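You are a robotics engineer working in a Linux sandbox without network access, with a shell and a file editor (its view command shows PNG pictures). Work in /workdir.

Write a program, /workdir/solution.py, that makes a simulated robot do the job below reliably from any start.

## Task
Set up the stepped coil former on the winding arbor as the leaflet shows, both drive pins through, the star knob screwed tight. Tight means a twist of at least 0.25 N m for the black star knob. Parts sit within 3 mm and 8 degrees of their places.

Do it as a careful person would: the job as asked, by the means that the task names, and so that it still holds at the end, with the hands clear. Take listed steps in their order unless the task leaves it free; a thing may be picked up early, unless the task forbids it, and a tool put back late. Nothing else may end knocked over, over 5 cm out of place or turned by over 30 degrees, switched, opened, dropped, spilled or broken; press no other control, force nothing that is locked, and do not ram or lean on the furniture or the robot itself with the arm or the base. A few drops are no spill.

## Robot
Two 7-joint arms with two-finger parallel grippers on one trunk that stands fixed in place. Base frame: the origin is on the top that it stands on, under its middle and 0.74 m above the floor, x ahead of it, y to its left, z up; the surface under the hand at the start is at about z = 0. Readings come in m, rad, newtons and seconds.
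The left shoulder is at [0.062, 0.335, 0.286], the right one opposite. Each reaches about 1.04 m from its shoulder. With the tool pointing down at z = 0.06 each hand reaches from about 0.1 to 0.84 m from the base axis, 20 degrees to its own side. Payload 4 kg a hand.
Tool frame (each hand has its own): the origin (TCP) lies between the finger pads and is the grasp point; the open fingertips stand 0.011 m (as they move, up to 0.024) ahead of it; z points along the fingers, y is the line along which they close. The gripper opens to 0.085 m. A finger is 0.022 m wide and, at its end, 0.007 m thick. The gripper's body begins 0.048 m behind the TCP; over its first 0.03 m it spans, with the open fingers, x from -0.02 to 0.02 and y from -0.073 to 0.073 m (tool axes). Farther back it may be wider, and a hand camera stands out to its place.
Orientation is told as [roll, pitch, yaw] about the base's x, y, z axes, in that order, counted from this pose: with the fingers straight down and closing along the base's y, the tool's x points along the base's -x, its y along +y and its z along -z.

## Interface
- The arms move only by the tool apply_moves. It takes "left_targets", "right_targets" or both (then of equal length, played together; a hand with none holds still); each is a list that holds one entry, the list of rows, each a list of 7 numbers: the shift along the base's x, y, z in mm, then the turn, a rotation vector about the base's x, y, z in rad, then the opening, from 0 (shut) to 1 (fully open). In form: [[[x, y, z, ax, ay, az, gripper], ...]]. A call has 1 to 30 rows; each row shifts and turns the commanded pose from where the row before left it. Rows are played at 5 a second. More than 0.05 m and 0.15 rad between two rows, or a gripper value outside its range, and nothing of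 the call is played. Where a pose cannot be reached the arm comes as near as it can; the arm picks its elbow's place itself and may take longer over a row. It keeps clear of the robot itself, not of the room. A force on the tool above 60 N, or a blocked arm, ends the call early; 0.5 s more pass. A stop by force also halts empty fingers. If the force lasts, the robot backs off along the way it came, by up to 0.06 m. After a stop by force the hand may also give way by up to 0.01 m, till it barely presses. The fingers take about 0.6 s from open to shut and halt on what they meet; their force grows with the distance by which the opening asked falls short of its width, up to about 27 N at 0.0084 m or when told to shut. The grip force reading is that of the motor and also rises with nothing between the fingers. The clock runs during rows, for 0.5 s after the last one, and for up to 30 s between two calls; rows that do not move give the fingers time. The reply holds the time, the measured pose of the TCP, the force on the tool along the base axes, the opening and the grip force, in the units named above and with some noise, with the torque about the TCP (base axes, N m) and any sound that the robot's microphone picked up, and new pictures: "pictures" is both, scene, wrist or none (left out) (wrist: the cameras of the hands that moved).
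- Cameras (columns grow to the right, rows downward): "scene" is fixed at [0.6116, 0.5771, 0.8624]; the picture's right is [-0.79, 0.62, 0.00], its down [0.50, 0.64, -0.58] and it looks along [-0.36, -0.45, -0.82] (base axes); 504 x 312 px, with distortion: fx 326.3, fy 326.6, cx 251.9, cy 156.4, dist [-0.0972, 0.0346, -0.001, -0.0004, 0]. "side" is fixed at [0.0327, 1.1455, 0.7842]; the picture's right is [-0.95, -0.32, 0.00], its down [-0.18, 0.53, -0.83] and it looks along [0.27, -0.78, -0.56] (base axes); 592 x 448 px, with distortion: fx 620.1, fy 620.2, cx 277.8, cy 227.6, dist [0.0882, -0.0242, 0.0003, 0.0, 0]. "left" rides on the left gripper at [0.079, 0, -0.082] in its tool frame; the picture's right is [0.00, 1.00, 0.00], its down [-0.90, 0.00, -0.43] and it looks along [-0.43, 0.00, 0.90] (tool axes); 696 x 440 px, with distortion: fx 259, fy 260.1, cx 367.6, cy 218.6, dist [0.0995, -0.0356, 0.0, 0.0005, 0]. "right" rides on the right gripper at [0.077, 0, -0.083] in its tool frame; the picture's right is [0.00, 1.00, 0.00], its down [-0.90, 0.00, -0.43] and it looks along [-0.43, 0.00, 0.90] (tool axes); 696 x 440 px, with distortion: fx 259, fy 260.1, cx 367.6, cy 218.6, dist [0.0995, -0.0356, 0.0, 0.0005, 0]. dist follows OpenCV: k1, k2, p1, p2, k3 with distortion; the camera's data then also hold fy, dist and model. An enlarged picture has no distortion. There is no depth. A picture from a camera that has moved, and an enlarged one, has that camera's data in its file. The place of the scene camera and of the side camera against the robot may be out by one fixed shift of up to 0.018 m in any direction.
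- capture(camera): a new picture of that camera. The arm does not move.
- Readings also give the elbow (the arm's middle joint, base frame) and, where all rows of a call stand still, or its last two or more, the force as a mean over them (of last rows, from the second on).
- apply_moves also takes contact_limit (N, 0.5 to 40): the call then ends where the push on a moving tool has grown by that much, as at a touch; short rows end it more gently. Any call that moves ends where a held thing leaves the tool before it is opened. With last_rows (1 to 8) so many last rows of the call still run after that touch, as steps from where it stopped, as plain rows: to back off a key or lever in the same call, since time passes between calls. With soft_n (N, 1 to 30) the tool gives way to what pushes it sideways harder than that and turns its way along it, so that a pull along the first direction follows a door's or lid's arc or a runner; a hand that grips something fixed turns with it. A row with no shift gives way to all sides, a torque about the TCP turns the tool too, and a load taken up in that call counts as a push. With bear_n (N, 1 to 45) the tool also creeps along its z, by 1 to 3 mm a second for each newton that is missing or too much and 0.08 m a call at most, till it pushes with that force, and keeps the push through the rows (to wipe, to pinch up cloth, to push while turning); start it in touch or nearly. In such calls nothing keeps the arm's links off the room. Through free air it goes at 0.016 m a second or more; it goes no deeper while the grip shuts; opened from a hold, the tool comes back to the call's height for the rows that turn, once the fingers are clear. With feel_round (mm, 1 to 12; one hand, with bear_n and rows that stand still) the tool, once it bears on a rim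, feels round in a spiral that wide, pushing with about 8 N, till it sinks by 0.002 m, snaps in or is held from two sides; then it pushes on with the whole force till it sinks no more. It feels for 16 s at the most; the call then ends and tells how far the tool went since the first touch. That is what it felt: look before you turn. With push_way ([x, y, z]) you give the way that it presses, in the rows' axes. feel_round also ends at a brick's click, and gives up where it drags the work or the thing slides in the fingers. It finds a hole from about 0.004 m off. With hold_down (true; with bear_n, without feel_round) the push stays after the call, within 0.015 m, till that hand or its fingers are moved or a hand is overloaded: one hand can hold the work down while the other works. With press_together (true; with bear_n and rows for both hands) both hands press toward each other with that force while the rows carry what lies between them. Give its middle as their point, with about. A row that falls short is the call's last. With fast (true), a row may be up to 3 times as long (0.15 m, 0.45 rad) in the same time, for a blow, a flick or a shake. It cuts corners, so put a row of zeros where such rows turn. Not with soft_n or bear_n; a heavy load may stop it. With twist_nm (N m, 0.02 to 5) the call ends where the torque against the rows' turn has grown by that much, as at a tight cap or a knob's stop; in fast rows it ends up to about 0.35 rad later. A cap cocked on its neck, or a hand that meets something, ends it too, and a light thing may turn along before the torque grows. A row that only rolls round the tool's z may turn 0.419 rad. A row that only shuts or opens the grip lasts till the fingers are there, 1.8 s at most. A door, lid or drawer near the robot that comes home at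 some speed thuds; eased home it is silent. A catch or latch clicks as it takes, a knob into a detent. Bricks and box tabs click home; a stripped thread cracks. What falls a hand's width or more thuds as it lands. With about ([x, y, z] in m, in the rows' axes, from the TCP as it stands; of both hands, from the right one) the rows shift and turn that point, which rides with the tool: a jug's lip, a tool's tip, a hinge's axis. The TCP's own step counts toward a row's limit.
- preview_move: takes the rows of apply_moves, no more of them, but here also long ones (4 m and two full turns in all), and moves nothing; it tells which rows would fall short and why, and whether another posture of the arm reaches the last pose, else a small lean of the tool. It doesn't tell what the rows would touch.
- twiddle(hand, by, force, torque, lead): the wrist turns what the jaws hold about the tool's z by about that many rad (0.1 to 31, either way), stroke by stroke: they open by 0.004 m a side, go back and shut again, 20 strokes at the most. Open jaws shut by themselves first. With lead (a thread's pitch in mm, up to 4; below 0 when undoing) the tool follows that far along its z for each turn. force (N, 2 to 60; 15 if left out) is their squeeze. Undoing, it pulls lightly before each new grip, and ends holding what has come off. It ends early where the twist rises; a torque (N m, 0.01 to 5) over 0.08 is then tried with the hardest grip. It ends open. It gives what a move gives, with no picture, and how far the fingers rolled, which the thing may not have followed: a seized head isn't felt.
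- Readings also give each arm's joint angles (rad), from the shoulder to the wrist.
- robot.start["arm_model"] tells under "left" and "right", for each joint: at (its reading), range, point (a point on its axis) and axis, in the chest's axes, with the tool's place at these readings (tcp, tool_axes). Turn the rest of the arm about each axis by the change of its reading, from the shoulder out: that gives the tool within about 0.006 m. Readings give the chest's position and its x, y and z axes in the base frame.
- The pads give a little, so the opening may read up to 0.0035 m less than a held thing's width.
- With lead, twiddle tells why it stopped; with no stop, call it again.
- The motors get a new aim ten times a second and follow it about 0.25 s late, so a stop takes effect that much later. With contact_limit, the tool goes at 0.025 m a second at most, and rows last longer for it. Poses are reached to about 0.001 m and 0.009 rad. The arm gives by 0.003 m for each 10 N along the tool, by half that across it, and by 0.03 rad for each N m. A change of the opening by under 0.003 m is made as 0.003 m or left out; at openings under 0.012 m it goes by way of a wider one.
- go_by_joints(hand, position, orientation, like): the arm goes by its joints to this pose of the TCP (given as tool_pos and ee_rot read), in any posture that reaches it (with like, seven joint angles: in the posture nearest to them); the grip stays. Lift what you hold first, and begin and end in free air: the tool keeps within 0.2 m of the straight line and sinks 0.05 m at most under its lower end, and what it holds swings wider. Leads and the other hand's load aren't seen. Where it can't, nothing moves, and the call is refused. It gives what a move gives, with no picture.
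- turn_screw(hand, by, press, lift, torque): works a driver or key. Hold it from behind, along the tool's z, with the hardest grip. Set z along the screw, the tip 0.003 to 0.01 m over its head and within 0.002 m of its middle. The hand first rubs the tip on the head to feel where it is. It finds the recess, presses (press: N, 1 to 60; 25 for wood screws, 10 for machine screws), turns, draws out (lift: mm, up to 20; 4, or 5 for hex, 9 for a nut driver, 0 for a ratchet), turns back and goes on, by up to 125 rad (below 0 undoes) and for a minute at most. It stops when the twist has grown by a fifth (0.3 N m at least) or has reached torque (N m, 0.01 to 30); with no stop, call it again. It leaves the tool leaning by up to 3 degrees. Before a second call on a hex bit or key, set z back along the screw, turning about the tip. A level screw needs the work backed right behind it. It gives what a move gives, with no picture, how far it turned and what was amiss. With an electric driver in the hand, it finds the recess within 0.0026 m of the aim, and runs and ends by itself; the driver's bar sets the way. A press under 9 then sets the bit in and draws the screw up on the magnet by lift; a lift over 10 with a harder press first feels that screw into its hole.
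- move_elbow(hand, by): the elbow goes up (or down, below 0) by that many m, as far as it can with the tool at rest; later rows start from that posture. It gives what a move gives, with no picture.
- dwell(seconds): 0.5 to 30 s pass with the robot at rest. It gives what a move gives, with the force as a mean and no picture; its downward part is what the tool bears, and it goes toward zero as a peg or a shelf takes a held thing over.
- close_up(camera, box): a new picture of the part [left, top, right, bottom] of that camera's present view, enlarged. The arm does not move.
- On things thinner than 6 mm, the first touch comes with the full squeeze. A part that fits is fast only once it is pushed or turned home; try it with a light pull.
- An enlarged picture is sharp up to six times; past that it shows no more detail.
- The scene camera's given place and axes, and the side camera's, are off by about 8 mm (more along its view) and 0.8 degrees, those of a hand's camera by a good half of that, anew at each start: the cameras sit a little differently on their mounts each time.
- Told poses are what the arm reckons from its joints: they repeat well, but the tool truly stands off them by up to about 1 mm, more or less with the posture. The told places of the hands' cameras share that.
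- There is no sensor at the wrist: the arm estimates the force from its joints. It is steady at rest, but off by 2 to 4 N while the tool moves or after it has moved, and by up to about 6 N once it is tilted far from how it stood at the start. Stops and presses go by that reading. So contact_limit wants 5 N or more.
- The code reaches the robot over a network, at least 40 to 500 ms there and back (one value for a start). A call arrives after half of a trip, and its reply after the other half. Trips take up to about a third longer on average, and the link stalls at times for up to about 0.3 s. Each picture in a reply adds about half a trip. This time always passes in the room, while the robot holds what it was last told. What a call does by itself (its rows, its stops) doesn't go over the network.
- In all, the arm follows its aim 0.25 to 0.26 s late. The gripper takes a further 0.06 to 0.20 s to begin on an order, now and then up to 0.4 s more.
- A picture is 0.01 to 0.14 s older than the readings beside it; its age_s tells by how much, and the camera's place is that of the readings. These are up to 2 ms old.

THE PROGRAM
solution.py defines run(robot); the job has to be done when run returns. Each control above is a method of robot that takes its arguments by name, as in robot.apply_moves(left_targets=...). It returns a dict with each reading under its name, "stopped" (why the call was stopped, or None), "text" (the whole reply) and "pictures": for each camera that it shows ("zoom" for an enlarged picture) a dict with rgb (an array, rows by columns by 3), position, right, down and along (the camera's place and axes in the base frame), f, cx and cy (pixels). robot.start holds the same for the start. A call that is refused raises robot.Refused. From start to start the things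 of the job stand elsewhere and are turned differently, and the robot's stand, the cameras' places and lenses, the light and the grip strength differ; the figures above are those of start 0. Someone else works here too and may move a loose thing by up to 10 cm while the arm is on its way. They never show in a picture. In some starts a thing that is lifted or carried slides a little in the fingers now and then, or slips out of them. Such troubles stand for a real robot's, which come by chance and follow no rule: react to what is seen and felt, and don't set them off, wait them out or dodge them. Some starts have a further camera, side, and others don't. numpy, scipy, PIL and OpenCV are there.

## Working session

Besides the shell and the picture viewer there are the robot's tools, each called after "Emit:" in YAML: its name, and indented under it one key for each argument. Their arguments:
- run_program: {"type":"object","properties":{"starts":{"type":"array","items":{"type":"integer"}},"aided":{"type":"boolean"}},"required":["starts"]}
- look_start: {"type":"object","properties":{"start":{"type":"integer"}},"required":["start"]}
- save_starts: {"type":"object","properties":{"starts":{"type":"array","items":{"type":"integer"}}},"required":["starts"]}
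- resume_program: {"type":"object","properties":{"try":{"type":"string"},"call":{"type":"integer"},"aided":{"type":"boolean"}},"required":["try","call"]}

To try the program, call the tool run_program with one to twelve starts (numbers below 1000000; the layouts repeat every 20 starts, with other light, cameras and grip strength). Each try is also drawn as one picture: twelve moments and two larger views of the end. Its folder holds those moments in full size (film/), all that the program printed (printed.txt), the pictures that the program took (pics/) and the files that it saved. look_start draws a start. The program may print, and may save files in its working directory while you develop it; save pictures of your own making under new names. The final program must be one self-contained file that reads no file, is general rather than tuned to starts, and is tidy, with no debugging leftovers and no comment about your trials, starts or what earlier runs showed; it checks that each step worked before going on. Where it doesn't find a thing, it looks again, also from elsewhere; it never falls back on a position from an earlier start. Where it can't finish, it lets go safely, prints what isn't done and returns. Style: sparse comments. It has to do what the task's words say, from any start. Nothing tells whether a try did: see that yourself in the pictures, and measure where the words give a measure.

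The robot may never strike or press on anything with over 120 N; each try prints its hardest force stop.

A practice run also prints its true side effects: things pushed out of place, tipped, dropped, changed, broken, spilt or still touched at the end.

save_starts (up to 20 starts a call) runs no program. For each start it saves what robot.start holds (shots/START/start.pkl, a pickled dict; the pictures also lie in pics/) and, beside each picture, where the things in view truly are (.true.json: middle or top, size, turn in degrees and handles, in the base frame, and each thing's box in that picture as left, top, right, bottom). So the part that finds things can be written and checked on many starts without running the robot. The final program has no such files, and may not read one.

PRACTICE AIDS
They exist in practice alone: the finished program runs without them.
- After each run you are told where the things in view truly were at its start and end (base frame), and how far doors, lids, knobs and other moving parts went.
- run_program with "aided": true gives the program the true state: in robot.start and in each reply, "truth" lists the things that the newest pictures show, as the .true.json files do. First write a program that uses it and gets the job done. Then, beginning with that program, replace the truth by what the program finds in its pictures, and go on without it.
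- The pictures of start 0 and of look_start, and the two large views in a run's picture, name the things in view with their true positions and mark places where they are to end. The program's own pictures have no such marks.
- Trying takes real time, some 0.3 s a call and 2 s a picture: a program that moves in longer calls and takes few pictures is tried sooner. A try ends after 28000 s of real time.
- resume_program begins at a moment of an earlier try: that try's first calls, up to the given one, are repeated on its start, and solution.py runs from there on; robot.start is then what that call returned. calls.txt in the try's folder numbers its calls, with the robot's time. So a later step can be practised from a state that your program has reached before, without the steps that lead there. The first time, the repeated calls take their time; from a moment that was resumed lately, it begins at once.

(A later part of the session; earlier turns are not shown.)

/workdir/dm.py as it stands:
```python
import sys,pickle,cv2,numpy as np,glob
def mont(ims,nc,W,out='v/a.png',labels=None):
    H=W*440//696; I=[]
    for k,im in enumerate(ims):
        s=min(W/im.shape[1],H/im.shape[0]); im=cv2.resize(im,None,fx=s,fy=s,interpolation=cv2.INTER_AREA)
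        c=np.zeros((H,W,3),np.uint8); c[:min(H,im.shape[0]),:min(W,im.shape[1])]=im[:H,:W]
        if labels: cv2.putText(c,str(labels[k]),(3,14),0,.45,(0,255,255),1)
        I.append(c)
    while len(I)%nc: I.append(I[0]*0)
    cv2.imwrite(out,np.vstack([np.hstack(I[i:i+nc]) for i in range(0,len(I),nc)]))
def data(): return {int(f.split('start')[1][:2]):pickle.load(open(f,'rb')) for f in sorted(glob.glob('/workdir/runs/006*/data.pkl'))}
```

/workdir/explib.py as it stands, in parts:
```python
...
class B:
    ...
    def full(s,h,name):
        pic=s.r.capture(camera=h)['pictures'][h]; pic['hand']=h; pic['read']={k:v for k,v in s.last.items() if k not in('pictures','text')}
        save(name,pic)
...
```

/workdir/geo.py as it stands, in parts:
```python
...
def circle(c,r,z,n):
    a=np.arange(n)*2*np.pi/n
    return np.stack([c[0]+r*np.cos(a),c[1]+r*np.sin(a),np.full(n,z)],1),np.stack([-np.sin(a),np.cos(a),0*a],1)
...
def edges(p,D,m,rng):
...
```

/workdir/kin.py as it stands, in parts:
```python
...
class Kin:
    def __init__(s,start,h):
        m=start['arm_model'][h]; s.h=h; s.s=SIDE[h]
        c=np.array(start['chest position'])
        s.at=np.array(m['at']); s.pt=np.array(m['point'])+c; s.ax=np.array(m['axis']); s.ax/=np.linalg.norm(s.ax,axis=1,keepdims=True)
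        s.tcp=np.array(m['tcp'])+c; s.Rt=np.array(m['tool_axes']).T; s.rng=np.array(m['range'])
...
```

View /workdir/v/a.png

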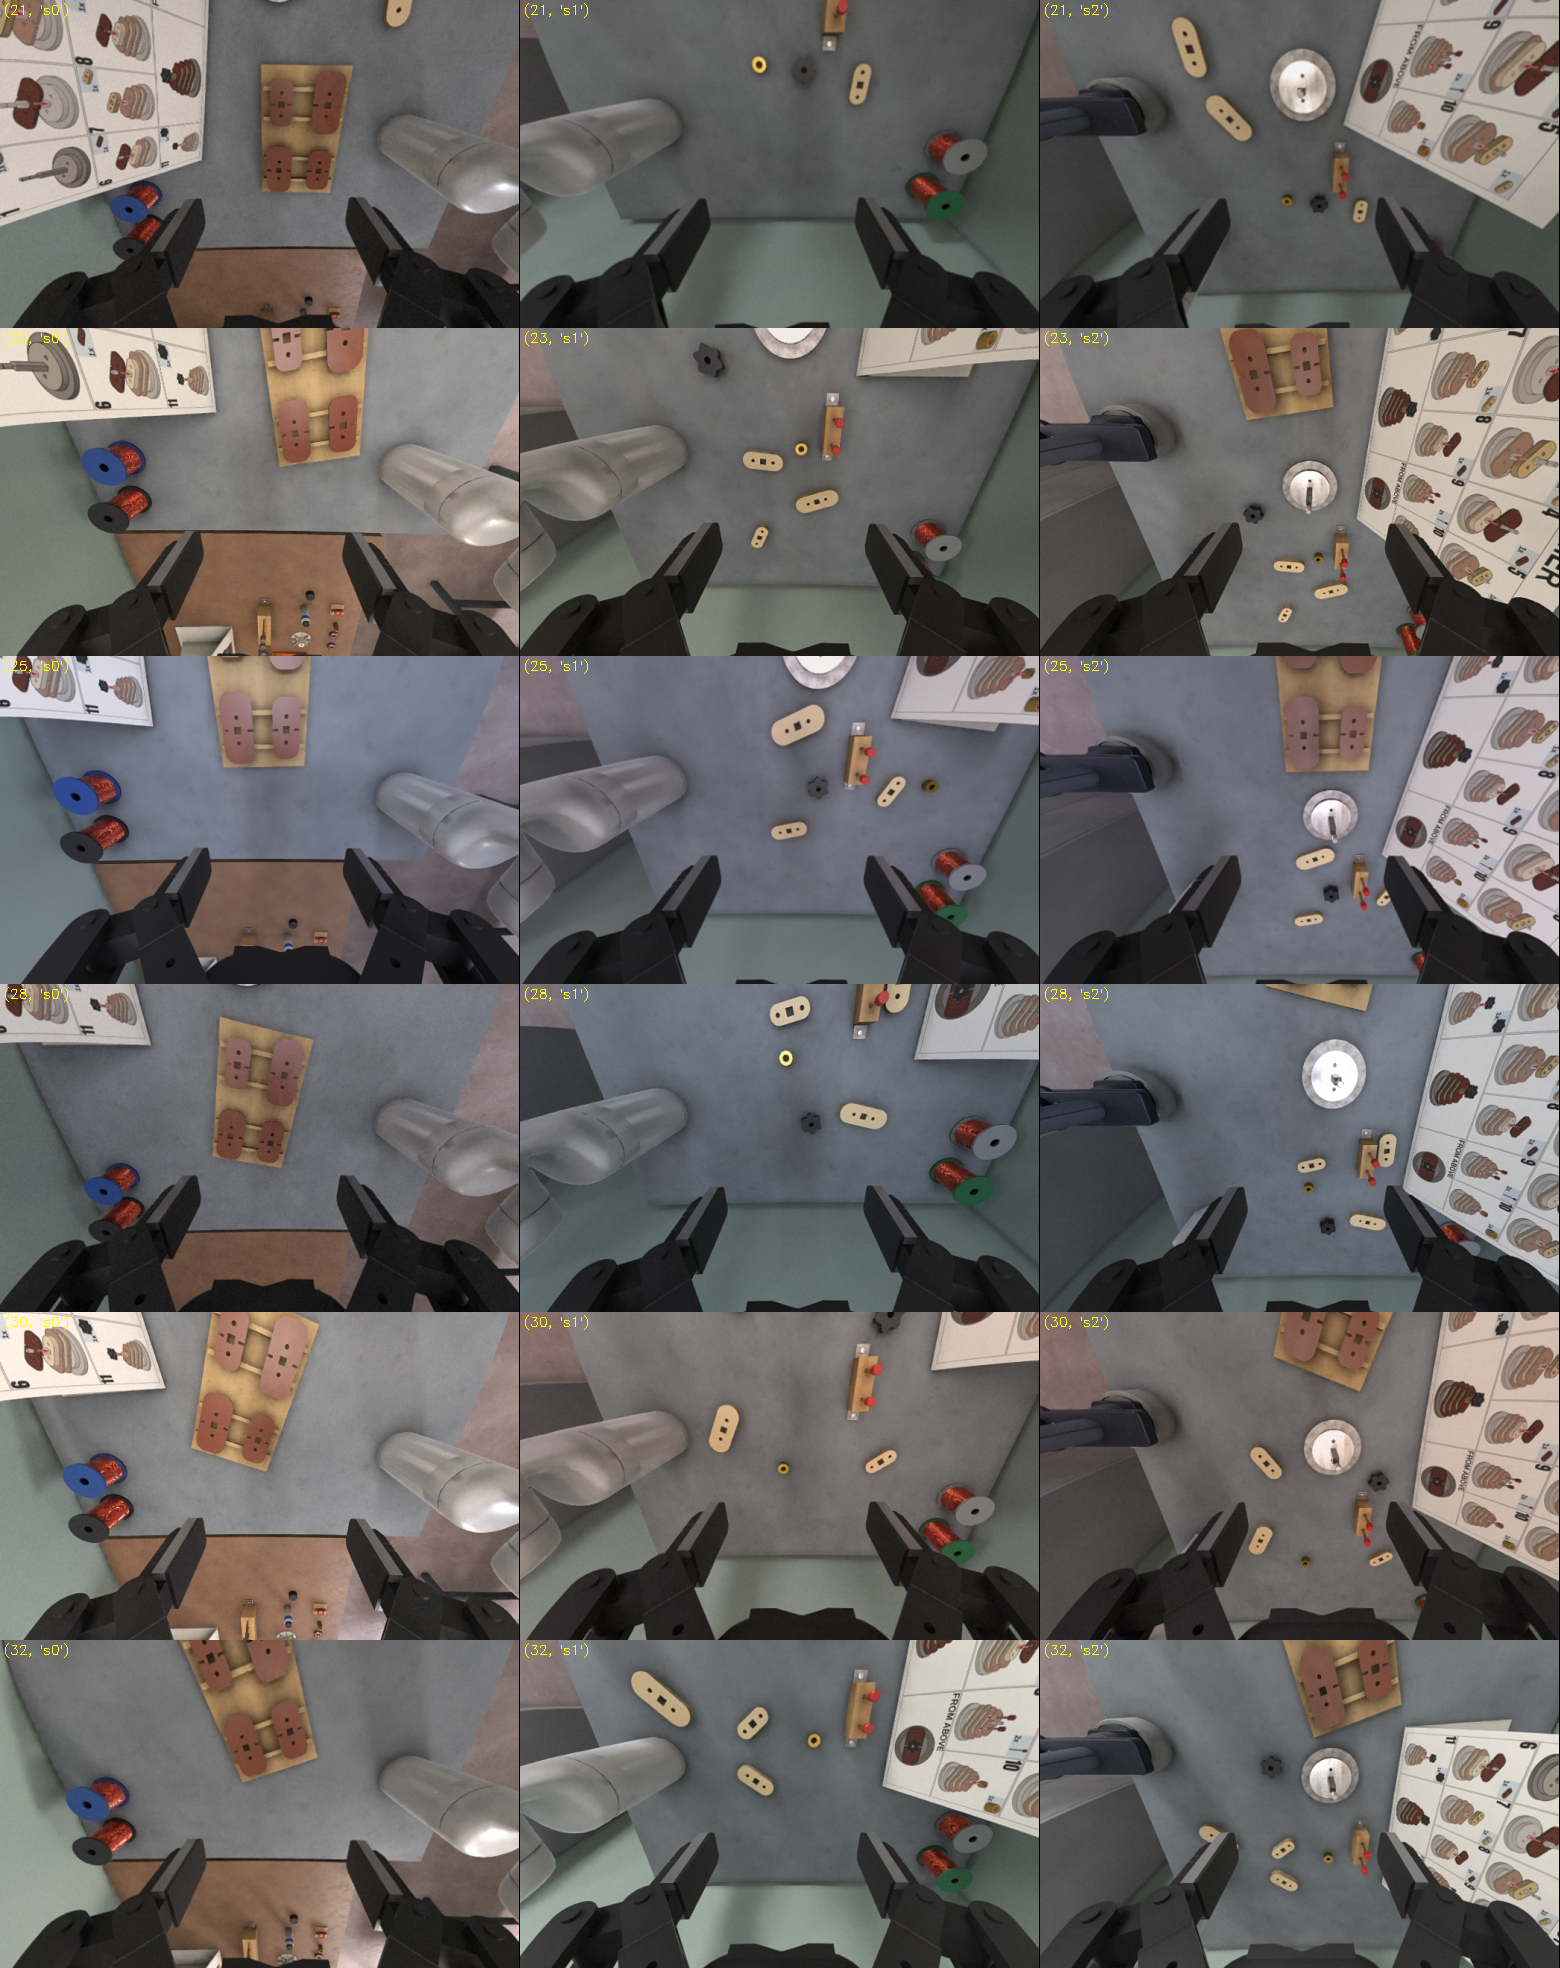

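View /workdir/v/b.png

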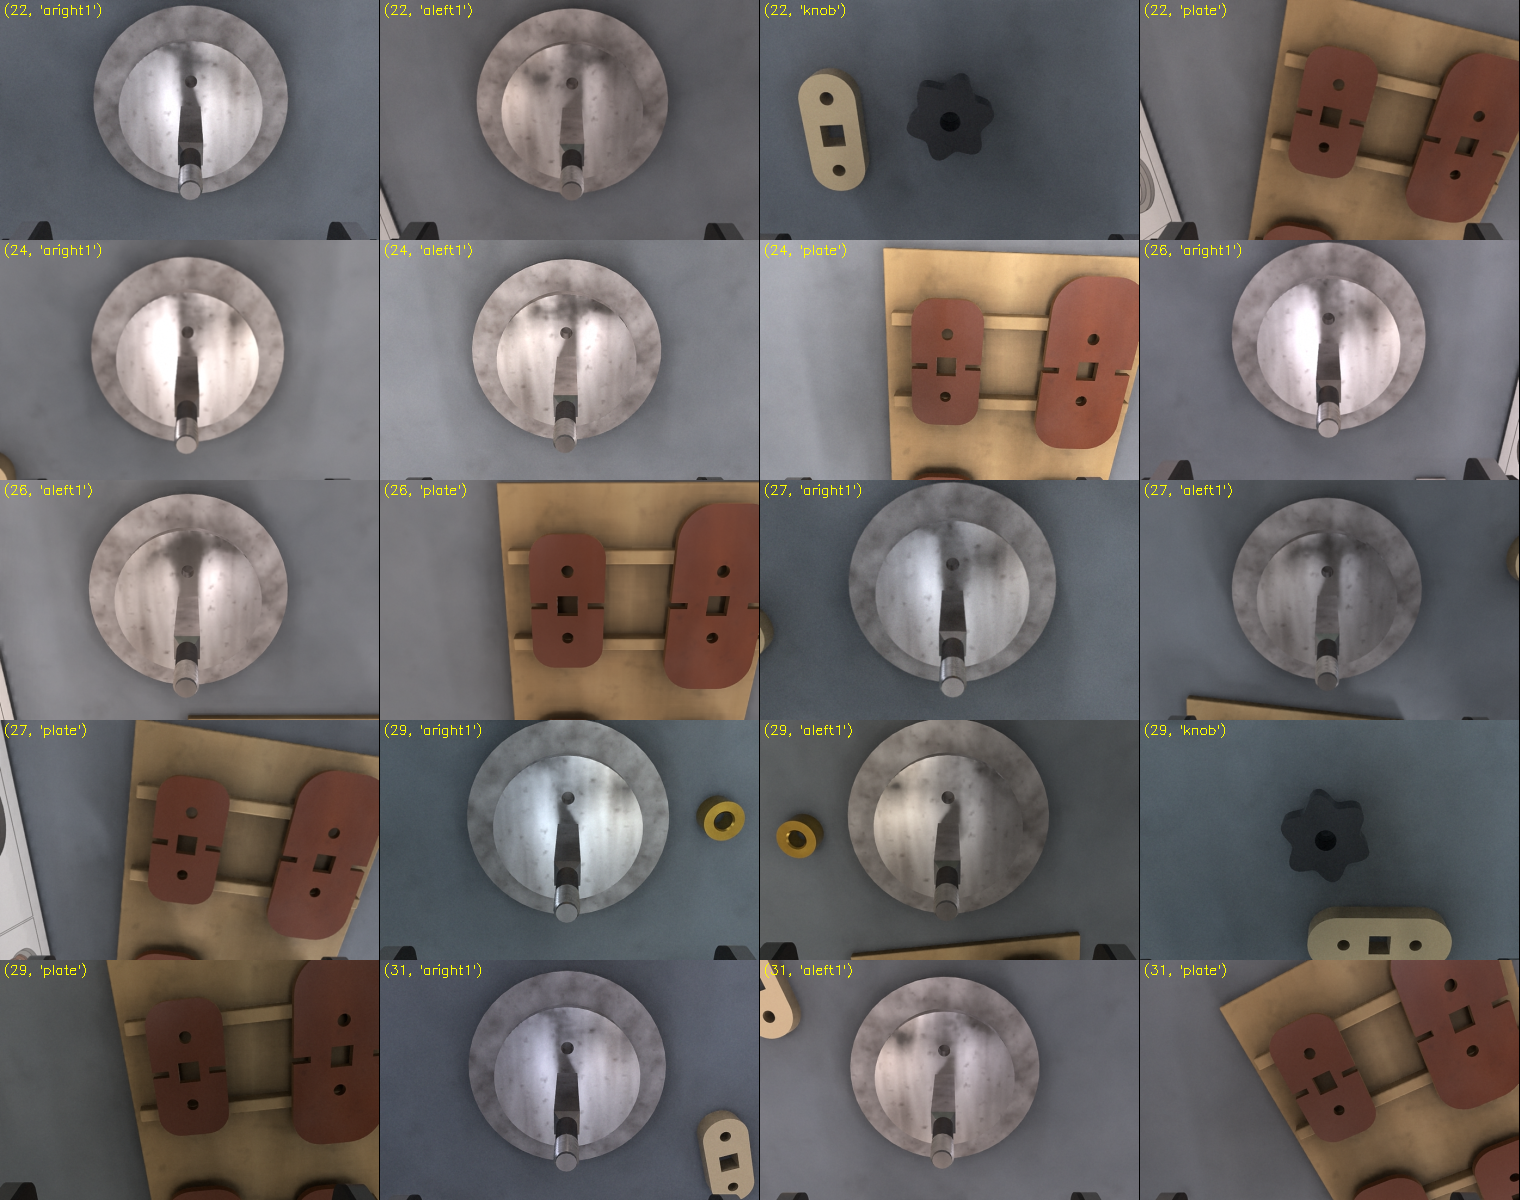

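```bash
cd /workdir; mkdir -p src; cat > src/a_geom.py <<'E'
"""Builds the stepped coil former on the winding arbor, working from the two hand cameras."""
import itertools
from functools import lru_cache

import cv2
import numpy as np
from scipy import fft, ndimage
from scipy.optimize import least_squares
from scipy.spatial.transform import Rotation

PI = np.pi
MM = 0.001


# ---------------------------------------------------------------- frames and solids

def frame(position=(0, 0, 0), axes=np.eye(3)):
    T = np.eye(4)
    T[:3, :3] = axes
    T[:3, 3] = position
    return T


def shift(x=0.0, y=0.0, z=0.0):
    return frame((x, y, z))


def turn(axis, angle):
    c, s = np.cos(angle), np.sin(angle)
    i, j = {'x': (1, 2), 'y': (2, 0), 'z': (0, 1)}[axis]
    T = np.eye(4)
    T[i, i], T[i, j], T[j, i], T[j, j] = c, -s, s, c
    return T


def flat(x, y, z=0.0, yaw=0.0):
    return shift(x, y, z) @ turn('z', yaw)


def nudge(six):
    return frame(six[:3], Rotation.from_rotvec(six[3:6]).as_matrix())


def inv(T):
    return frame(-T[:3, :3].T @ T[:3, 3], T[:3, :3].T)


def apply(T, points):
    return np.asarray(points, float) @ T[:3, :3].T + T[:3, 3]


def rotvec(T):
    return Rotation.from_matrix(T[:3, :3]).as_rotvec()


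def yaw_of(T):
    return np.arctan2(T[1, 0], T[0, 0])


def lean_of(T):
    return np.arccos(np.clip(T[2, 2], -1, 1))


def apart(A, B):
    return np.linalg.norm(A[:2, 3] - B[:2, 3])


def wrap(angle, period=2 * PI):
    return (angle + period / 2) % period - period / 2


DOWN = turn('y', PI)


class Solid:
    """A prism with rounded upright corners; its pose is the middle of its foot."""

    def __init__(self, pose, length, width, height, corner=0.0):
        self.pose, self.size, self.corner = pose, (length, width, height), corner
        self.half = np.array(self.size) / 2
        self.local = inv(pose @ shift(z=height / 2))

    def moved(self, T):
        return Solid(T @ self.pose, *self.size, self.corner)

    def _distance(self, p):
        q = np.abs(p) - self.half
        side = q[..., :2] + self.corner
        side = np.linalg.norm(np.maximum(side, 0), axis=-1) + np.minimum(side.max(-1), 0) - self.corner
        q = np.stack([side, q[..., 2]], -1)
        return np.linalg.norm(np.maximum(q, 0), axis=-1) + np.minimum(q.max(-1), 0)

    def distance(self, points):
        return self._distance(apply(self.local, points))

    def hides(self, points, eye, margin):
        p = apply(self.local, points)
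        ray = apply(self.local, eye) - p + 1e-12
        a, b = (-self.half - margin - p) / ray, (self.half + margin - p) / ray
        near, far = np.maximum(np.minimum(a, b).max(1), 0), np.minimum(np.maximum(a, b).min(1), 1)
        hit = far > near
        t = near[hit, None] + (far - near)[hit, None] * np.linspace(0.05, 0.95, 7)
        hit[hit] = (self._distance(p[hit, None] + t[..., None] * ray[hit, None]) < margin).any(1)
        return hit

    def skin(self, step):
        counts = [max(2, int(np.ceil(s / step)) + 1) for s in self.size]
        grid = np.stack(np.meshgrid(*[np.linspace(-1, 1, n) for n in counts]), -1).reshape(-1, 3)
        p = grid[np.abs(grid).max(1) > 0.999] * self.half
        core = np.clip(p[:, :2], self.corner - self.half[:2], self.half[:2] - self.corner)
        out = p[:, :2] - core
        p[:, :2] = core + out * np.minimum(1, self.corner / (np.linalg.norm(out, axis=1, keepdims=True) + 1e-9))
        return apply(inv(self.local), p)


def rod(x, y, low, high, radius):
    return Solid(shift(x, y, low), 2 * radius, 2 * radius, high - low, radius)


def bar(a, b, width, thickness):
    """A solid from point a to point b, with its width along x as far as that can be."""
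    a, b = np.array(a, float), np.array(b, float)
    length = np.linalg.norm(b - a)
    z = (b - a) / length
    y = np.cross(z, (1, 1e-6, 0))
    y /= np.linalg.norm(y)
    return Solid(frame(a, np.column_stack([np.cross(y, z), y, z])), width, thickness, length)


def clearance(points, solids):
    return min((s.distance(points).min() for s in solids), default=1.0)


# ---------------------------------------------------------------- the things of the job
# An edge is an array of rows: a point, then the edge's direction there.

def loop(xy, z):
    along = np.roll(xy, -1, 0) - np.roll(xy, 1, 0)
    along /= np.linalg.norm(along, axis=1, keepdims=True)
    return np.column_stack([xy, np.full(len(xy), z), along, np.zeros(len(xy))])


def ring(radius, z, count, x=0.0):
    a = np.arange(count) * 2 * PI / count
    return loop(np.column_stack([x + radius * np.cos(a), radius * np.sin(a)]), z)


def segment(a, b, count):
    a, b = np.array(a, float), np.array(b, float)
    points = a + np.outer((np.arange(count) + 0.5) / count, b - a)
    return np.column_stack([points, np.tile((b - a) / np.linalg.norm(b - a), (count, 1))])


def moved_edges(T, edges):
    return np.column_stack([apply(T, edges[:, :3]), edges[:, 3:] @ T[:3, :3].T])


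def square(side, z, count):
    one = segment((side / 2, -0.36 * side, z), (side / 2, 0.36 * side, z), count)
    return np.vstack([moved_edges(turn('z', k * PI / 2), one) for k in range(4)])


def rounded(length, width, corner, z):
    x, y = length / 2 - corner, width / 2 - corner
    a = (np.arange(9) + 0.5) * PI / 18
    quarter = [np.column_stack([x + corner * np.cos(a), y + corner * np.sin(a), np.full(9, z),
                                -np.sin(a), np.cos(a), np.zeros(9)]),
               segment((x, width / 2, z), (4 * MM, width / 2, z), 7)]
    if y > 2 * MM:
        quarter.append(segment((length / 2, 0, z), (length / 2, y, z), 3))
    return np.vstack([np.vstack(quarter) * (i, j, 1, i, j, 1) for i in (1, -1) for j in (1, -1)])


FLANGE, SHANK_TOP, TIP, STACK_TOP, PIN_OFFSET = 0.022, 0.080, 0.115, 0.084, 0.021


class Kind:
    """A sort of thing: the rims seen from above, its solids, and the turn after which it looks the same."""

    def __init__(self, name, family, size, period, outline, holes, solids, more=np.zeros((0, 6))):
        self.name, self.family, self.period, self.solids = name, family, period, solids
        self.length, self.width, self.height = size
        self.outline, self.holes = outline, holes
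        self.edges = np.vstack([outline, holes, more])

    def at(self, pose):
        return [s.moved(pose) for s in self.solids]


def slab(name, length, width, height, corner):
    holes = np.vstack([square(0.0125, height, 6), ring(0.00355, height, 16, PIN_OFFSET),
                       ring(0.00355, height, 16, -PIN_OFFSET)])
    return Kind(name, name.split()[-1], (length, width, height), PI, rounded(length, width, corner, height),
                holes, [Solid(np.eye(4), length, width, height, corner)])


def star(z):
    a = np.arange(72) * PI / 36
    radius = 0.0192 + 0.0028 * np.cos(6 * a)
    return loop(np.column_stack([radius * np.cos(a), radius * np.sin(a)]), z)


LARGE_PLATE = slab('large cheek plate', 0.116, 0.056, 0.005, 0.020)
MEDIUM_PLATE = slab('medium cheek plate', 0.100, 0.050, 0.005, 0.017)
SMALL_PLATE = slab('small cheek plate', 0.084, 0.044, 0.005, 0.014)
LARGE_BLOCK = slab('large former block', 0.100, 0.042, 0.014, 0.0205)
MEDIUM_BLOCK = slab('medium former block', 0.084, 0.036, 0.014, 0.0175)
SMALL_BLOCK = slab('small former block', 0.068, 0.030, 0.014, 0.0145)
COLLAR = Kind('brass collar', 'collar', (0.024, 0.024, 0.016), 0, ring(0.012, 0.016, 48), ring(0.0055, 0.015, 24),
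              [rod(0, 0, 0, 0.016, 0.012)])
KNOB = Kind('star knob', 'knob', (0.044, 0.039, 0.024), PI / 3, star(0.024), ring(0.005, 0.024, 24),
            [rod(0, 0, 0, 0.024, 0.011), rod(0, 0, 0.011, 0.024, 0.022)])
PIN = Kind('drive pin', 'pin', (0.014, 0.014, 0.084), 0, ring(0.007, 0.084, 32), np.zeros((0, 6)),
           [rod(0, 0, 0, 0.071, 0.003), rod(0, 0, 0.071, 0.084, 0.007)])
ARBOR = Kind('winding arbor', 'arbor', (0.124, 0.124, FLANGE), PI,
             np.vstack([ring(0.062, 0.010, 90), ring(0.044, FLANGE, 60)]),
             np.vstack([ring(0.00355, FLANGE, 16, PIN_OFFSET), ring(0.00355, FLANGE, 16, -PIN_OFFSET)]),
             [rod(0, 0, 0, 0.010, 0.062), rod(0, 0, 0, FLANGE, 0.044),
              Solid(np.eye(4), 0.012, 0.012, SHANK_TOP), rod(0, 0, 0, TIP, 0.005)],
             np.vstack([segment((x, y, 0.030), (x, y, SHANK_TOP), 8) for x in (-0.006, 0.006) for y in (-0.006, 0.006)]))
STACK = [LARGE_PLATE, LARGE_BLOCK, LARGE_PLATE, MEDIUM_BLOCK, MEDIUM_PLATE, SMALL_BLOCK, SMALL_PLATE]


# ---------------------------------------------------------------- the gripper

def tip_reach(opening):
    """How far the fingertips stand ahead of the TCP."""
    return np.sqrt(0.0575 ** 2 - (opening / 2 - 0.0057) ** 2) - 0.0328


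def gripper_solids(opening):
    tip, half = tip_reach(opening), opening / 2
    solids = [Solid(shift(z=-0.100), 0.040, 0.075, 0.042), rod(0, 0, -0.165, -0.092, 0.039),
              Solid(shift(-0.048, 0, -0.130), 0.024, 0.050, 0.048)]
    for s in (1, -1):
        knuckle = (0, s * (half + 0.0255), tip - 0.051)
        solids += [Solid(shift(0, s * (half + 0.004), tip - 0.0375), 0.022, 0.008, 0.0375),
                   bar((0, s * (half + 0.006), tip - 0.008), (0, s * (half + 0.011), tip - 0.042), 0.015, 0.007),
                   bar((0, s * (half + 0.006), tip - 0.040), knuckle, 0.027, 0.012),
                   bar(knuckle, (0, s * (0.056 + 0.07 * opening), -0.064 - 0.28 * opening), 0.027, 0.012),
                   bar((0, s * (half + 0.0075), tip - 0.042), (0, s * 0.0132, -0.0775), 0.039, 0.012)]
    return solids


@lru_cache(None)
def _gripper_points(millimetres):
    upper = [Solid(shift(0.087, 0, -0.115), 0.036, 0.028, 0.040), Solid(shift(0.055, 0, -0.125), 0.040, 0.014, 0.028),
             Solid(shift(0.058, 0, -0.190), 0.046, 0.094, 0.055), rod(0, 0, -0.350, -0.165, 0.046)]
    return np.vstack([s.skin(0.008) for s in gripper_solids(millimetres * MM)] + [s.skin(0.02) for s in upper])


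def gripper_points(opening):
    return _gripper_points(int(round(opening / MM)))

E
cat > src/b_vis.py <<'E'

# ---------------------------------------------------------------- seeing

def camera_pose(picture):
    axes = np.column_stack([picture['right'], picture['down'], picture['along']])
    return frame(picture['position'], Rotation.from_matrix(axes).as_matrix())


def pixels(lens, q):
    depth = np.maximum(q[..., 2], 1e-3)
    x, y = q[..., 0] / depth, q[..., 1] / depth
    if 'dist' in lens:
        k1, k2, p1, p2, k3 = lens['dist']
        r2 = np.minimum(x * x + y * y, 2.6)
        k = 1 + r2 * (k1 + r2 * (k2 + r2 * k3))
        x, y = x * k + 2 * p1 * x * y + p2 * (r2 + 2 * x * x), y * k + p1 * (r2 + 2 * y * y) + 2 * p2 * x * y
    return np.stack([lens['cx'] + lens['f'] * x, lens['cy'] + lens.get('fy', lens['f']) * y], -1)


def sample(image, uv, how=cv2.INTER_LINEAR):
    grid = uv.astype(np.float32)
    grid = grid[None] if grid.ndim == 2 else grid
    out = cv2.remap(image, grid[..., 0], grid[..., 1], how, borderMode=cv2.BORDER_REPLICATE)
    return out[0] if uv.ndim == 2 else out


class View:
    """One picture of a hand camera, with the gripper masked out."""

    def __init__(self, picture, fix, tool, opening, grey=None):
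        self.lens, self.told, self.tool = picture, camera_pose(picture), tool
        self.camera = self.told @ fix
        self.rgb = picture['rgb'].astype(np.float32)
        self.smooth = cv2.GaussianBlur(self.rgb, (0, 0), 1.0)
        self.free = np.ones(self.rgb.shape[:2], np.uint8)
        for solid in gripper_solids(opening):
            q = apply(inv(self.camera) @ tool, solid.skin(0.02))
            q = q[q[:, 2] > 0.02]
            if len(q) > 2:
                cv2.fillConvexPoly(self.free, cv2.convexHull(pixels(picture, q).astype(np.int32)), 0)
        self.free = cv2.erode(self.free, np.ones((9, 9), np.uint8), borderValue=0, borderType=cv2.BORDER_CONSTANT)
        self.grey = grey

    def project(self, points, camera=None):
        return pixels(self.lens, apply(inv(self.camera if camera is None else camera), points))

    def shows(self, points, solids=(), margin=-0.3 * MM):
        seen = sample(self.free, self.project(points), cv2.INTER_NEAREST) > 0
        for solid in solids:
            seen &= ~solid.hides(points, self.camera[:3, 3], margin)
        return seen

    def colours(self, points):
        """Rows of: log brightness, red over green, green over blue; all against the bench top."""
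        c = np.log(sample(self.smooth, self.project(points)) + 4) - self.grey
        return np.stack([c.mean(-1), c[..., 0] - c[..., 1], c[..., 1] - c[..., 2]], -1)

    def bench_grey(self):
        points = np.stack(np.meshgrid(np.arange(0.12, 0.45, 0.01), np.arange(-0.5, 0.5, 0.01), [0]), -1).reshape(-1, 3)
        c = np.log(sample(self.smooth, self.project(points[self.shows(points)])) + 4)
        warmth = c[:, 0] - c[:, 2]
        return np.median(c[warmth <= np.percentile(warmth, 50)], 0)

    def edge_field(self, plane, half, step):
        """The picture laid out on a plane, as edge directions (doubled angles) of strength 0 to 1."""
        xs, ys = (np.arange(-int(h / step), int(h / step) + 1) * step for h in half)
        points = apply(plane, np.stack(np.meshgrid(xs, ys, [0]), -1)[:, :, 0])
        uv = self.project(points)
        scale = self.lens['f'] * step / np.linalg.norm(plane[:3, 3] - self.camera[:3, 3])
        source = cv2.GaussianBlur(self.rgb, (0, 0), max(0.5, 0.5 * scale))
        image = cv2.GaussianBlur(np.log(sample(source, uv) + 20), (0, 0), 0.7)
        gx, gy = (cv2.Sobel(image, -1, 1 - k, k) / 8 for k in (0, 1))
        power = (gx * gx + gy * gy).sum(2)
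        field = ((gx + 1j * gy) ** 2).sum(2) / (ndimage.maximum_filter(power, 3) + 0.03 ** 2)
        return (field * sample(self.free, uv, cv2.INTER_NEAREST)).astype(np.complex64), xs, ys

    def search(self, kind, plane, half, step, yaws=None, count=1, floor=0.2):
        """Matches a kind's rims over a patch of the plane of its top; gives (score, pose), best first."""
        reach = kind.length / 2 + 4 * step
        field, xs, ys = self.edge_field(plane, (half[0] + reach, half[1] + reach), step)
        shape = [fft.next_fast_len(n) for n in field.shape]
        spectrum = fft.fft2(field, shape)
        if yaws is None:
            yaws = np.arange(0, kind.period, 4 * step / kind.length) if kind.period else [0.0]
        eye = apply(inv(plane), self.camera[:3, 3])
        rims = np.vstack([kind.outline, kind.holes])
        weights = np.r_[np.ones(len(kind.outline)), np.full(len(kind.holes), 0.6)]
        best, best_yaw = np.full(field.shape, -1.0), np.zeros(field.shape)
        for yaw in yaws:
            e = moved_edges(flat(0, 0, -kind.height, yaw), rims)
            xy = (eye[:2] + (e[:, :2] - eye[:2]) * eye[2] / (eye[2] - e[:, 2:3])) / step
            mark = np.zeros(shape, np.complex64)
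            np.add.at(mark, (np.round(xy[:, 1]).astype(int), np.round(xy[:, 0]).astype(int)),
                      -weights * (e[:, 3] + 1j * e[:, 4]) ** 2 / weights.sum())
            score = fft.ifft2(spectrum * fft.fft2(mark).conj()).real[:len(ys), :len(xs)]
            best_yaw[score > best] = yaw
            best = np.maximum(best, score)
        inside = (np.abs(ys) <= half[1])[:, None] & (np.abs(xs) <= half[0])
        peaks = inside & (best > floor) & (best == ndimage.maximum_filter(best, int(kind.width / 2 / step)))
        found = sorted(zip(best[peaks], *np.nonzero(peaks)), reverse=True)[:count]
        return [(s, plane @ flat(xs[j], ys[i], -kind.height, best_yaw[i, j])) for s, i, j in found]

    def trace(self, edges, reach, solids=()):
        """Finds each visible edge point in the picture, at most reach pixels across from where it should be."""
        index = np.nonzero(self.shows(edges[:, :3], solids))[0] if len(edges) else np.zeros(0, int)
        if not len(index):
            return index, np.zeros((0, 2)), np.zeros((0, 2)), 0
        uv = self.project(edges[index, :3])
        along = self.project(edges[index, :3] + 1e-4 * edges[index, 3:]) - uv
        along /= np.linalg.norm(along, axis=1, keepdims=True) + 1e-12
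        across = along[:, ::-1] * (1, -1)
        steps = np.arange(-reach - 1, reach + 1.01, 0.5)
        line = uv[:, None] + steps[:, None] * across[:, None]
        profile = sum(sample(self.smooth, line + k * along[:, None], cv2.INTER_CUBIC) for k in (-1.5, 0, 1.5)) / 3
        slope = np.linalg.norm(profile[:, 2:] - profile[:, :-2], axis=2)
        a, b, c, steps = slope[:, :-2], slope[:, 1:-1], slope[:, 2:], steps[2:-2]
        merit = np.where((b >= a) & (b >= c), np.sqrt(b), 0) * np.exp(-0.7 * (steps / reach) ** 2)
        pick = np.arange(len(index)), merit.argmax(1)
        a, b, c = a[pick], b[pick], c[pick]
        offset = steps[pick[1]] + 0.25 * np.clip((a - c) / (a - 2 * b + c - 1e-6), -1, 1)
        good = (merit[pick] > 0) & (b > 1.2 + 0.012 * profile.mean((1, 2)))
        return index[good], (uv + offset[:, None] * across)[good], across[good], len(index)

    def fit(self, edges, pose, slack, own=(), others=(), reach=1.6 * MM):
        """Refines a pose so that its edges lie on the picture's. slack: how far each of its six
        coordinates is expected to be out. Gives the pose and the share of the edges that was met."""
        slack = np.array(slack, float) + 1e-7
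        scale = self.lens['f'] / np.linalg.norm(apply(pose, edges[:, :3].mean(0)) - self.camera[:3, 3])
        x, share = np.zeros(6), 0.0
        for width in np.maximum(np.geomspace(reach * scale, 2, 4), 2):
            now = pose @ nudge(x * slack)
            solids = [s.moved(now) for s in own] + list(others)
            index, uv, across, seen = self.trace(moved_edges(now, edges), width, solids)
            if len(index) < 10:
                return pose, 0.0
            for _ in range(4):
                def misses(v):
                    return ((self.project(apply(pose @ nudge(v * slack), edges[index, :3])) - uv) * across).sum(1)
                miss = misses(x)
                J = np.column_stack([(misses(x + 1e-3 * e) - miss) / 1e-3 for e in np.eye(6)])
                weight = 1 / (1 + (miss / (0.25 * width)) ** 2)
                x -= np.linalg.solve(J.T @ (J * weight[:, None]) + np.eye(6), J.T @ (miss * weight) + x)
            share = np.sum(np.abs(misses(x)) < 0.7) / max(seen, 0.3 * len(edges))
        return pose @ nudge(x * slack), share


UPRIGHT = (5 * MM, 5 * MM, 3 * MM, 0, 0, 0.1)


def solve_mount(views, poses):
    """The camera's true seat on the hand, and the arbor's pose, from several views of the arbor."""
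    start = flat(*np.mean([p[:2, 3] for p in poses], 0), 0, yaw_of(poses[0]))
    x = np.zeros(9)
    for width in (3, 3, 2, 2):
        traces = [v.trace(moved_edges(p, ARBOR.edges), width, ARBOR.at(p)) for v, p in zip(views, poses)]

        def misses(x):
            points = apply(start @ flat(x[6], x[7], 0, x[8]), ARBOR.edges[:, :3])
            return np.concatenate([((v.project(points[i], v.told @ nudge(x)) - uv) * across).sum(1)
                                   for v, (i, uv, across, _) in zip(views, traces)] + [x[:3] * 50, x[3:6] * 30])
        if width == 3:
            x = least_squares(misses, x, loss='soft_l1', x_scale=1e-3).x
        result = least_squares(misses, x, loss='cauchy', f_scale=0.6, x_scale=1e-3)
        x = result.x
        poses = [start @ flat(x[6], x[7], 0, x[8])] * len(views)
        for v in views:
            v.camera = v.told @ nudge(x)
    return nudge(x), poses[0], np.sum(np.abs(result.fun) < 1) / max(1, sum(t[3] for t in traces))

E
cat > build.sh <<'E'
#!/bin/sh
cd /workdir; cat src/[a-y]_*.py > lib.py
E
chmod +x build.sh; ./build.sh
cat > t1.py <<'E'
from lib import *
from dm import *
import time
np.set_printoptions(precision=2,suppress=True,linewidth=170)
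MOUNT=frame((.078,0,-.083),np.array([[0,-.9026,-.4305],[1,0,0],[0,-.4305,.9026]]))
def mk(p,fix=np.eye(4),op=.085): return View(p,fix,camera_pose(p)@inv(MOUNT),op)
def overlay(v,E,solids=(),s=1):
    im=cv2.resize(v.rgb.astype(np.uint8)[:,:,::-1],None,fx=s,fy=s)
    if len(E):
      E=E[v.shows(E[:,:3],solids)]
      for u in v.project(E[:,:3]): cv2.circle(im,tuple(np.round(((u+.5)*s-.5)*16).astype(int).tolist()),10,(0,255,0),-1,cv2.LINE_AA,4)
    return im
if __name__=='__main__':
  D=data(); FIX={}
  for s,d in D.items():
    A=[t for t in d['truth'] if 'arbor' in t['name']][0]['centre']
    for h in('right','left'):
        t0=time.time(); vs=[mk(d[f'a{h}{k}']) for k in range(3)]; ps=[]; sc=[]
        for v in vs:
            best=max((r for z in (-.006,0,.006) for r in v.search(ARBOR,flat(A[0]+.004,A[1]-.004,FLANGE+z),(.025,.025),.001,yaws=[PI/2],floor=0)),key=lambda r:r[0])
            p,q=v.fit(ARBOR.edges,best[1],(.005,.005,.005,.005,.005,.05),ARBOR.solids,reach=.0025); ps.append(p); sc+=[best[0],q]
        fix,P,q=solve_mount(vs,ps); FIX[s,h]=fix
        print(s,h,np.array(sc),'fix',fix[:3,3]*1e3,rotvec(fix)*1e3,'err',(P[:2,3]-A[:2])*1e3,np.degrees(yaw_of(P)).round(2),round(q,2),round(time.time()-t0,1))
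  pickle.dump(FIX,open('fix.pkl','wb'))
E
python3 t1.py
```

```text
21 right [0.67 1.   0.55 0.99 0.61 0.94] fix [53.78 22.55 15.82] [  -2.23 -313.37  683.2 ] err [0.28 0.69] 46.87 0.99 0.4
21 left [0.7  0.99 0.52 0.93 0.62 0.94] fix [5.2  1.49 1.29] [  0.1  -32.26  83.6 ] err [-0.57 -0.1 ] 85.11 0.97 0.3
22 right [0.63 0.97 0.59 0.99 0.59 0.98] fix [12.27  4.22 -0.85] [  4.53 -69.24 152.03] err [-0.34  0.08] 80.11 0.99 0.2
22 left [0.7  0.99 0.59 0.92 0.66 0.94] fix [ 0.82  1.86 -6.19] [ 0.03 -8.7  -2.86] err [ 0.   -0.56] 89.99 0.97 0.2
23 right [0.54 0.98 0.54 0.99 0.5  0.98] fix [0.77 2.79 4.31] [-0.93 -3.88  1.16] err [0.78 0.33] 89.5 1.0 0.2
23 left [0.68 0.98 0.6  0.94 0.6  0.97] fix [-7.04 -3.34 -0.01] [ -11.84   38.9  -105.97] err [-0.44 -0.82] 96.08 0.98 0.2
24 right [0.67 0.97 0.63 0.99 0.58 0.97] fix [ 0.9  -1.9  -3.32] [ 5.68  5.78 -8.28] err [ 1.01 -0.71] 90.52 0.98 0.2
24 left [0.69 0.98 0.47 0.94 0.55 0.96] fix [-26.44   0.05  -7.62] [  -3.79  147.54 -306.16] err [0.5  0.07] 109.52 0.98 0.3
25 right [0.55 0.97 0.57 1.   0.56 0.98] fix [-5.73  0.47  4.25] [ -0.21  37.43 -73.39] err [-0.16  0.38] 94.5 0.99 0.2
25 left [0.66 0.97 0.55 0.92 0.62 0.92] fix [-2.08  3.71 -6.44] [2.14 3.07 2.95] err [-0.38 -0.19] 89.65 0.96 0.2
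26 right [0.63 1.   0.66 0.98 0.62 0.95] fix [35.12 10.19  1.13] [  -8.73 -204.78  437.33] err [-0.15 -0.35] 62.59 0.99 0.2
26 left [0.72 0.97 0.54 0.94 0.67 0.97] fix [ 1.65 -2.06  3.77] [11.33  0.83 -7.61] err [-0.18 -0.18] 90.64 0.98 0.2
27 right [0.28 0.98 0.28 0.29 0.25 0.94] fix [-11.33  -1.23  13.98] [   1.11   65.74 -141.84] err [0.29 0.51] 98.38 0.98 0.2
27 left [0.66 0.97 0.57 0.96 0.59 0.94] fix [ 1.03 -2.98 -8.23] [-0.73 -1.04 12.48] err [ 0.68 -0.94] 88.78 0.97 0.2
28 right [0.62 0.96 0.66 0.98 0.7  0.96] fix [-4.33 -1.84 -1.73] [  4.04  21.68 -31.07] err [ 0.25 -0.12] 92.58 0.99 0.2
28 left [0.7  0.98 0.55 0.93 0.55 0.96] fix [ 3.13  4.43 -2.58] [ 0.73  1.33 -2.02] err [-0.74 -0.18] 90.1 0.98 0.2
29 right [0.61 0.99 0.62 0.99 0.65 0.95] fix [-20.08   5.16   8.81] [   1.35  132.39 -265.3 ] err [-0.74 -0.04] 106.99 0.98 0.2
29 left [0.51 0.97 0.46 0.95 0.5  0.94] fix [28.41  8.69  8.25] [  -1.   -168.69  344.34] err [0.09 0.37] 67.97 0.96 0.3
30 right [0.57 0.99 0.56 0.97 0.55 0.96] fix [-1.    5.17  0.23] [-0.32 -1.97 22.89] err [ 0.16 -0.26] 88.73 0.99 0.2
30 left [0.63 0.97 0.49 0.95 0.54 0.96] fix [-0.9  -3.26  0.32] [ 4.4  -2.29 -7.73] err [ 0.26 -0.39] 90.08 0.98 0.2
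31 right [0.53 0.99 0.52 0.99 0.49 0.96] fix [1.52 0.07 2.26] [9.25 1.99 3.24] err [ 0.33 -0.5 ] 89.76 1.0 0.2
31 left [0.64 1.   0.59 0.95 0.51 0.94] fix [38.05  6.64 -5.03] [  -0.06 -188.65  395.83] err [0.32 0.13] 64.94 0.98 0.3
32 right [0.71 0.99 0.62 0.99 0.63 0.99] fix [3.72 2.65 1.29] [-8.13  2.13  2.26] err [-0.01 -0.41] 89.77 1.01 0.2
32 left [0.7  0.99 0.56 0.92 0.66 0.92] fix [-20.62   2.03   2.49] [  -8.01  106.9  -248.68] err [ 0.22 -0.08] 105.34 0.97 0.2
```

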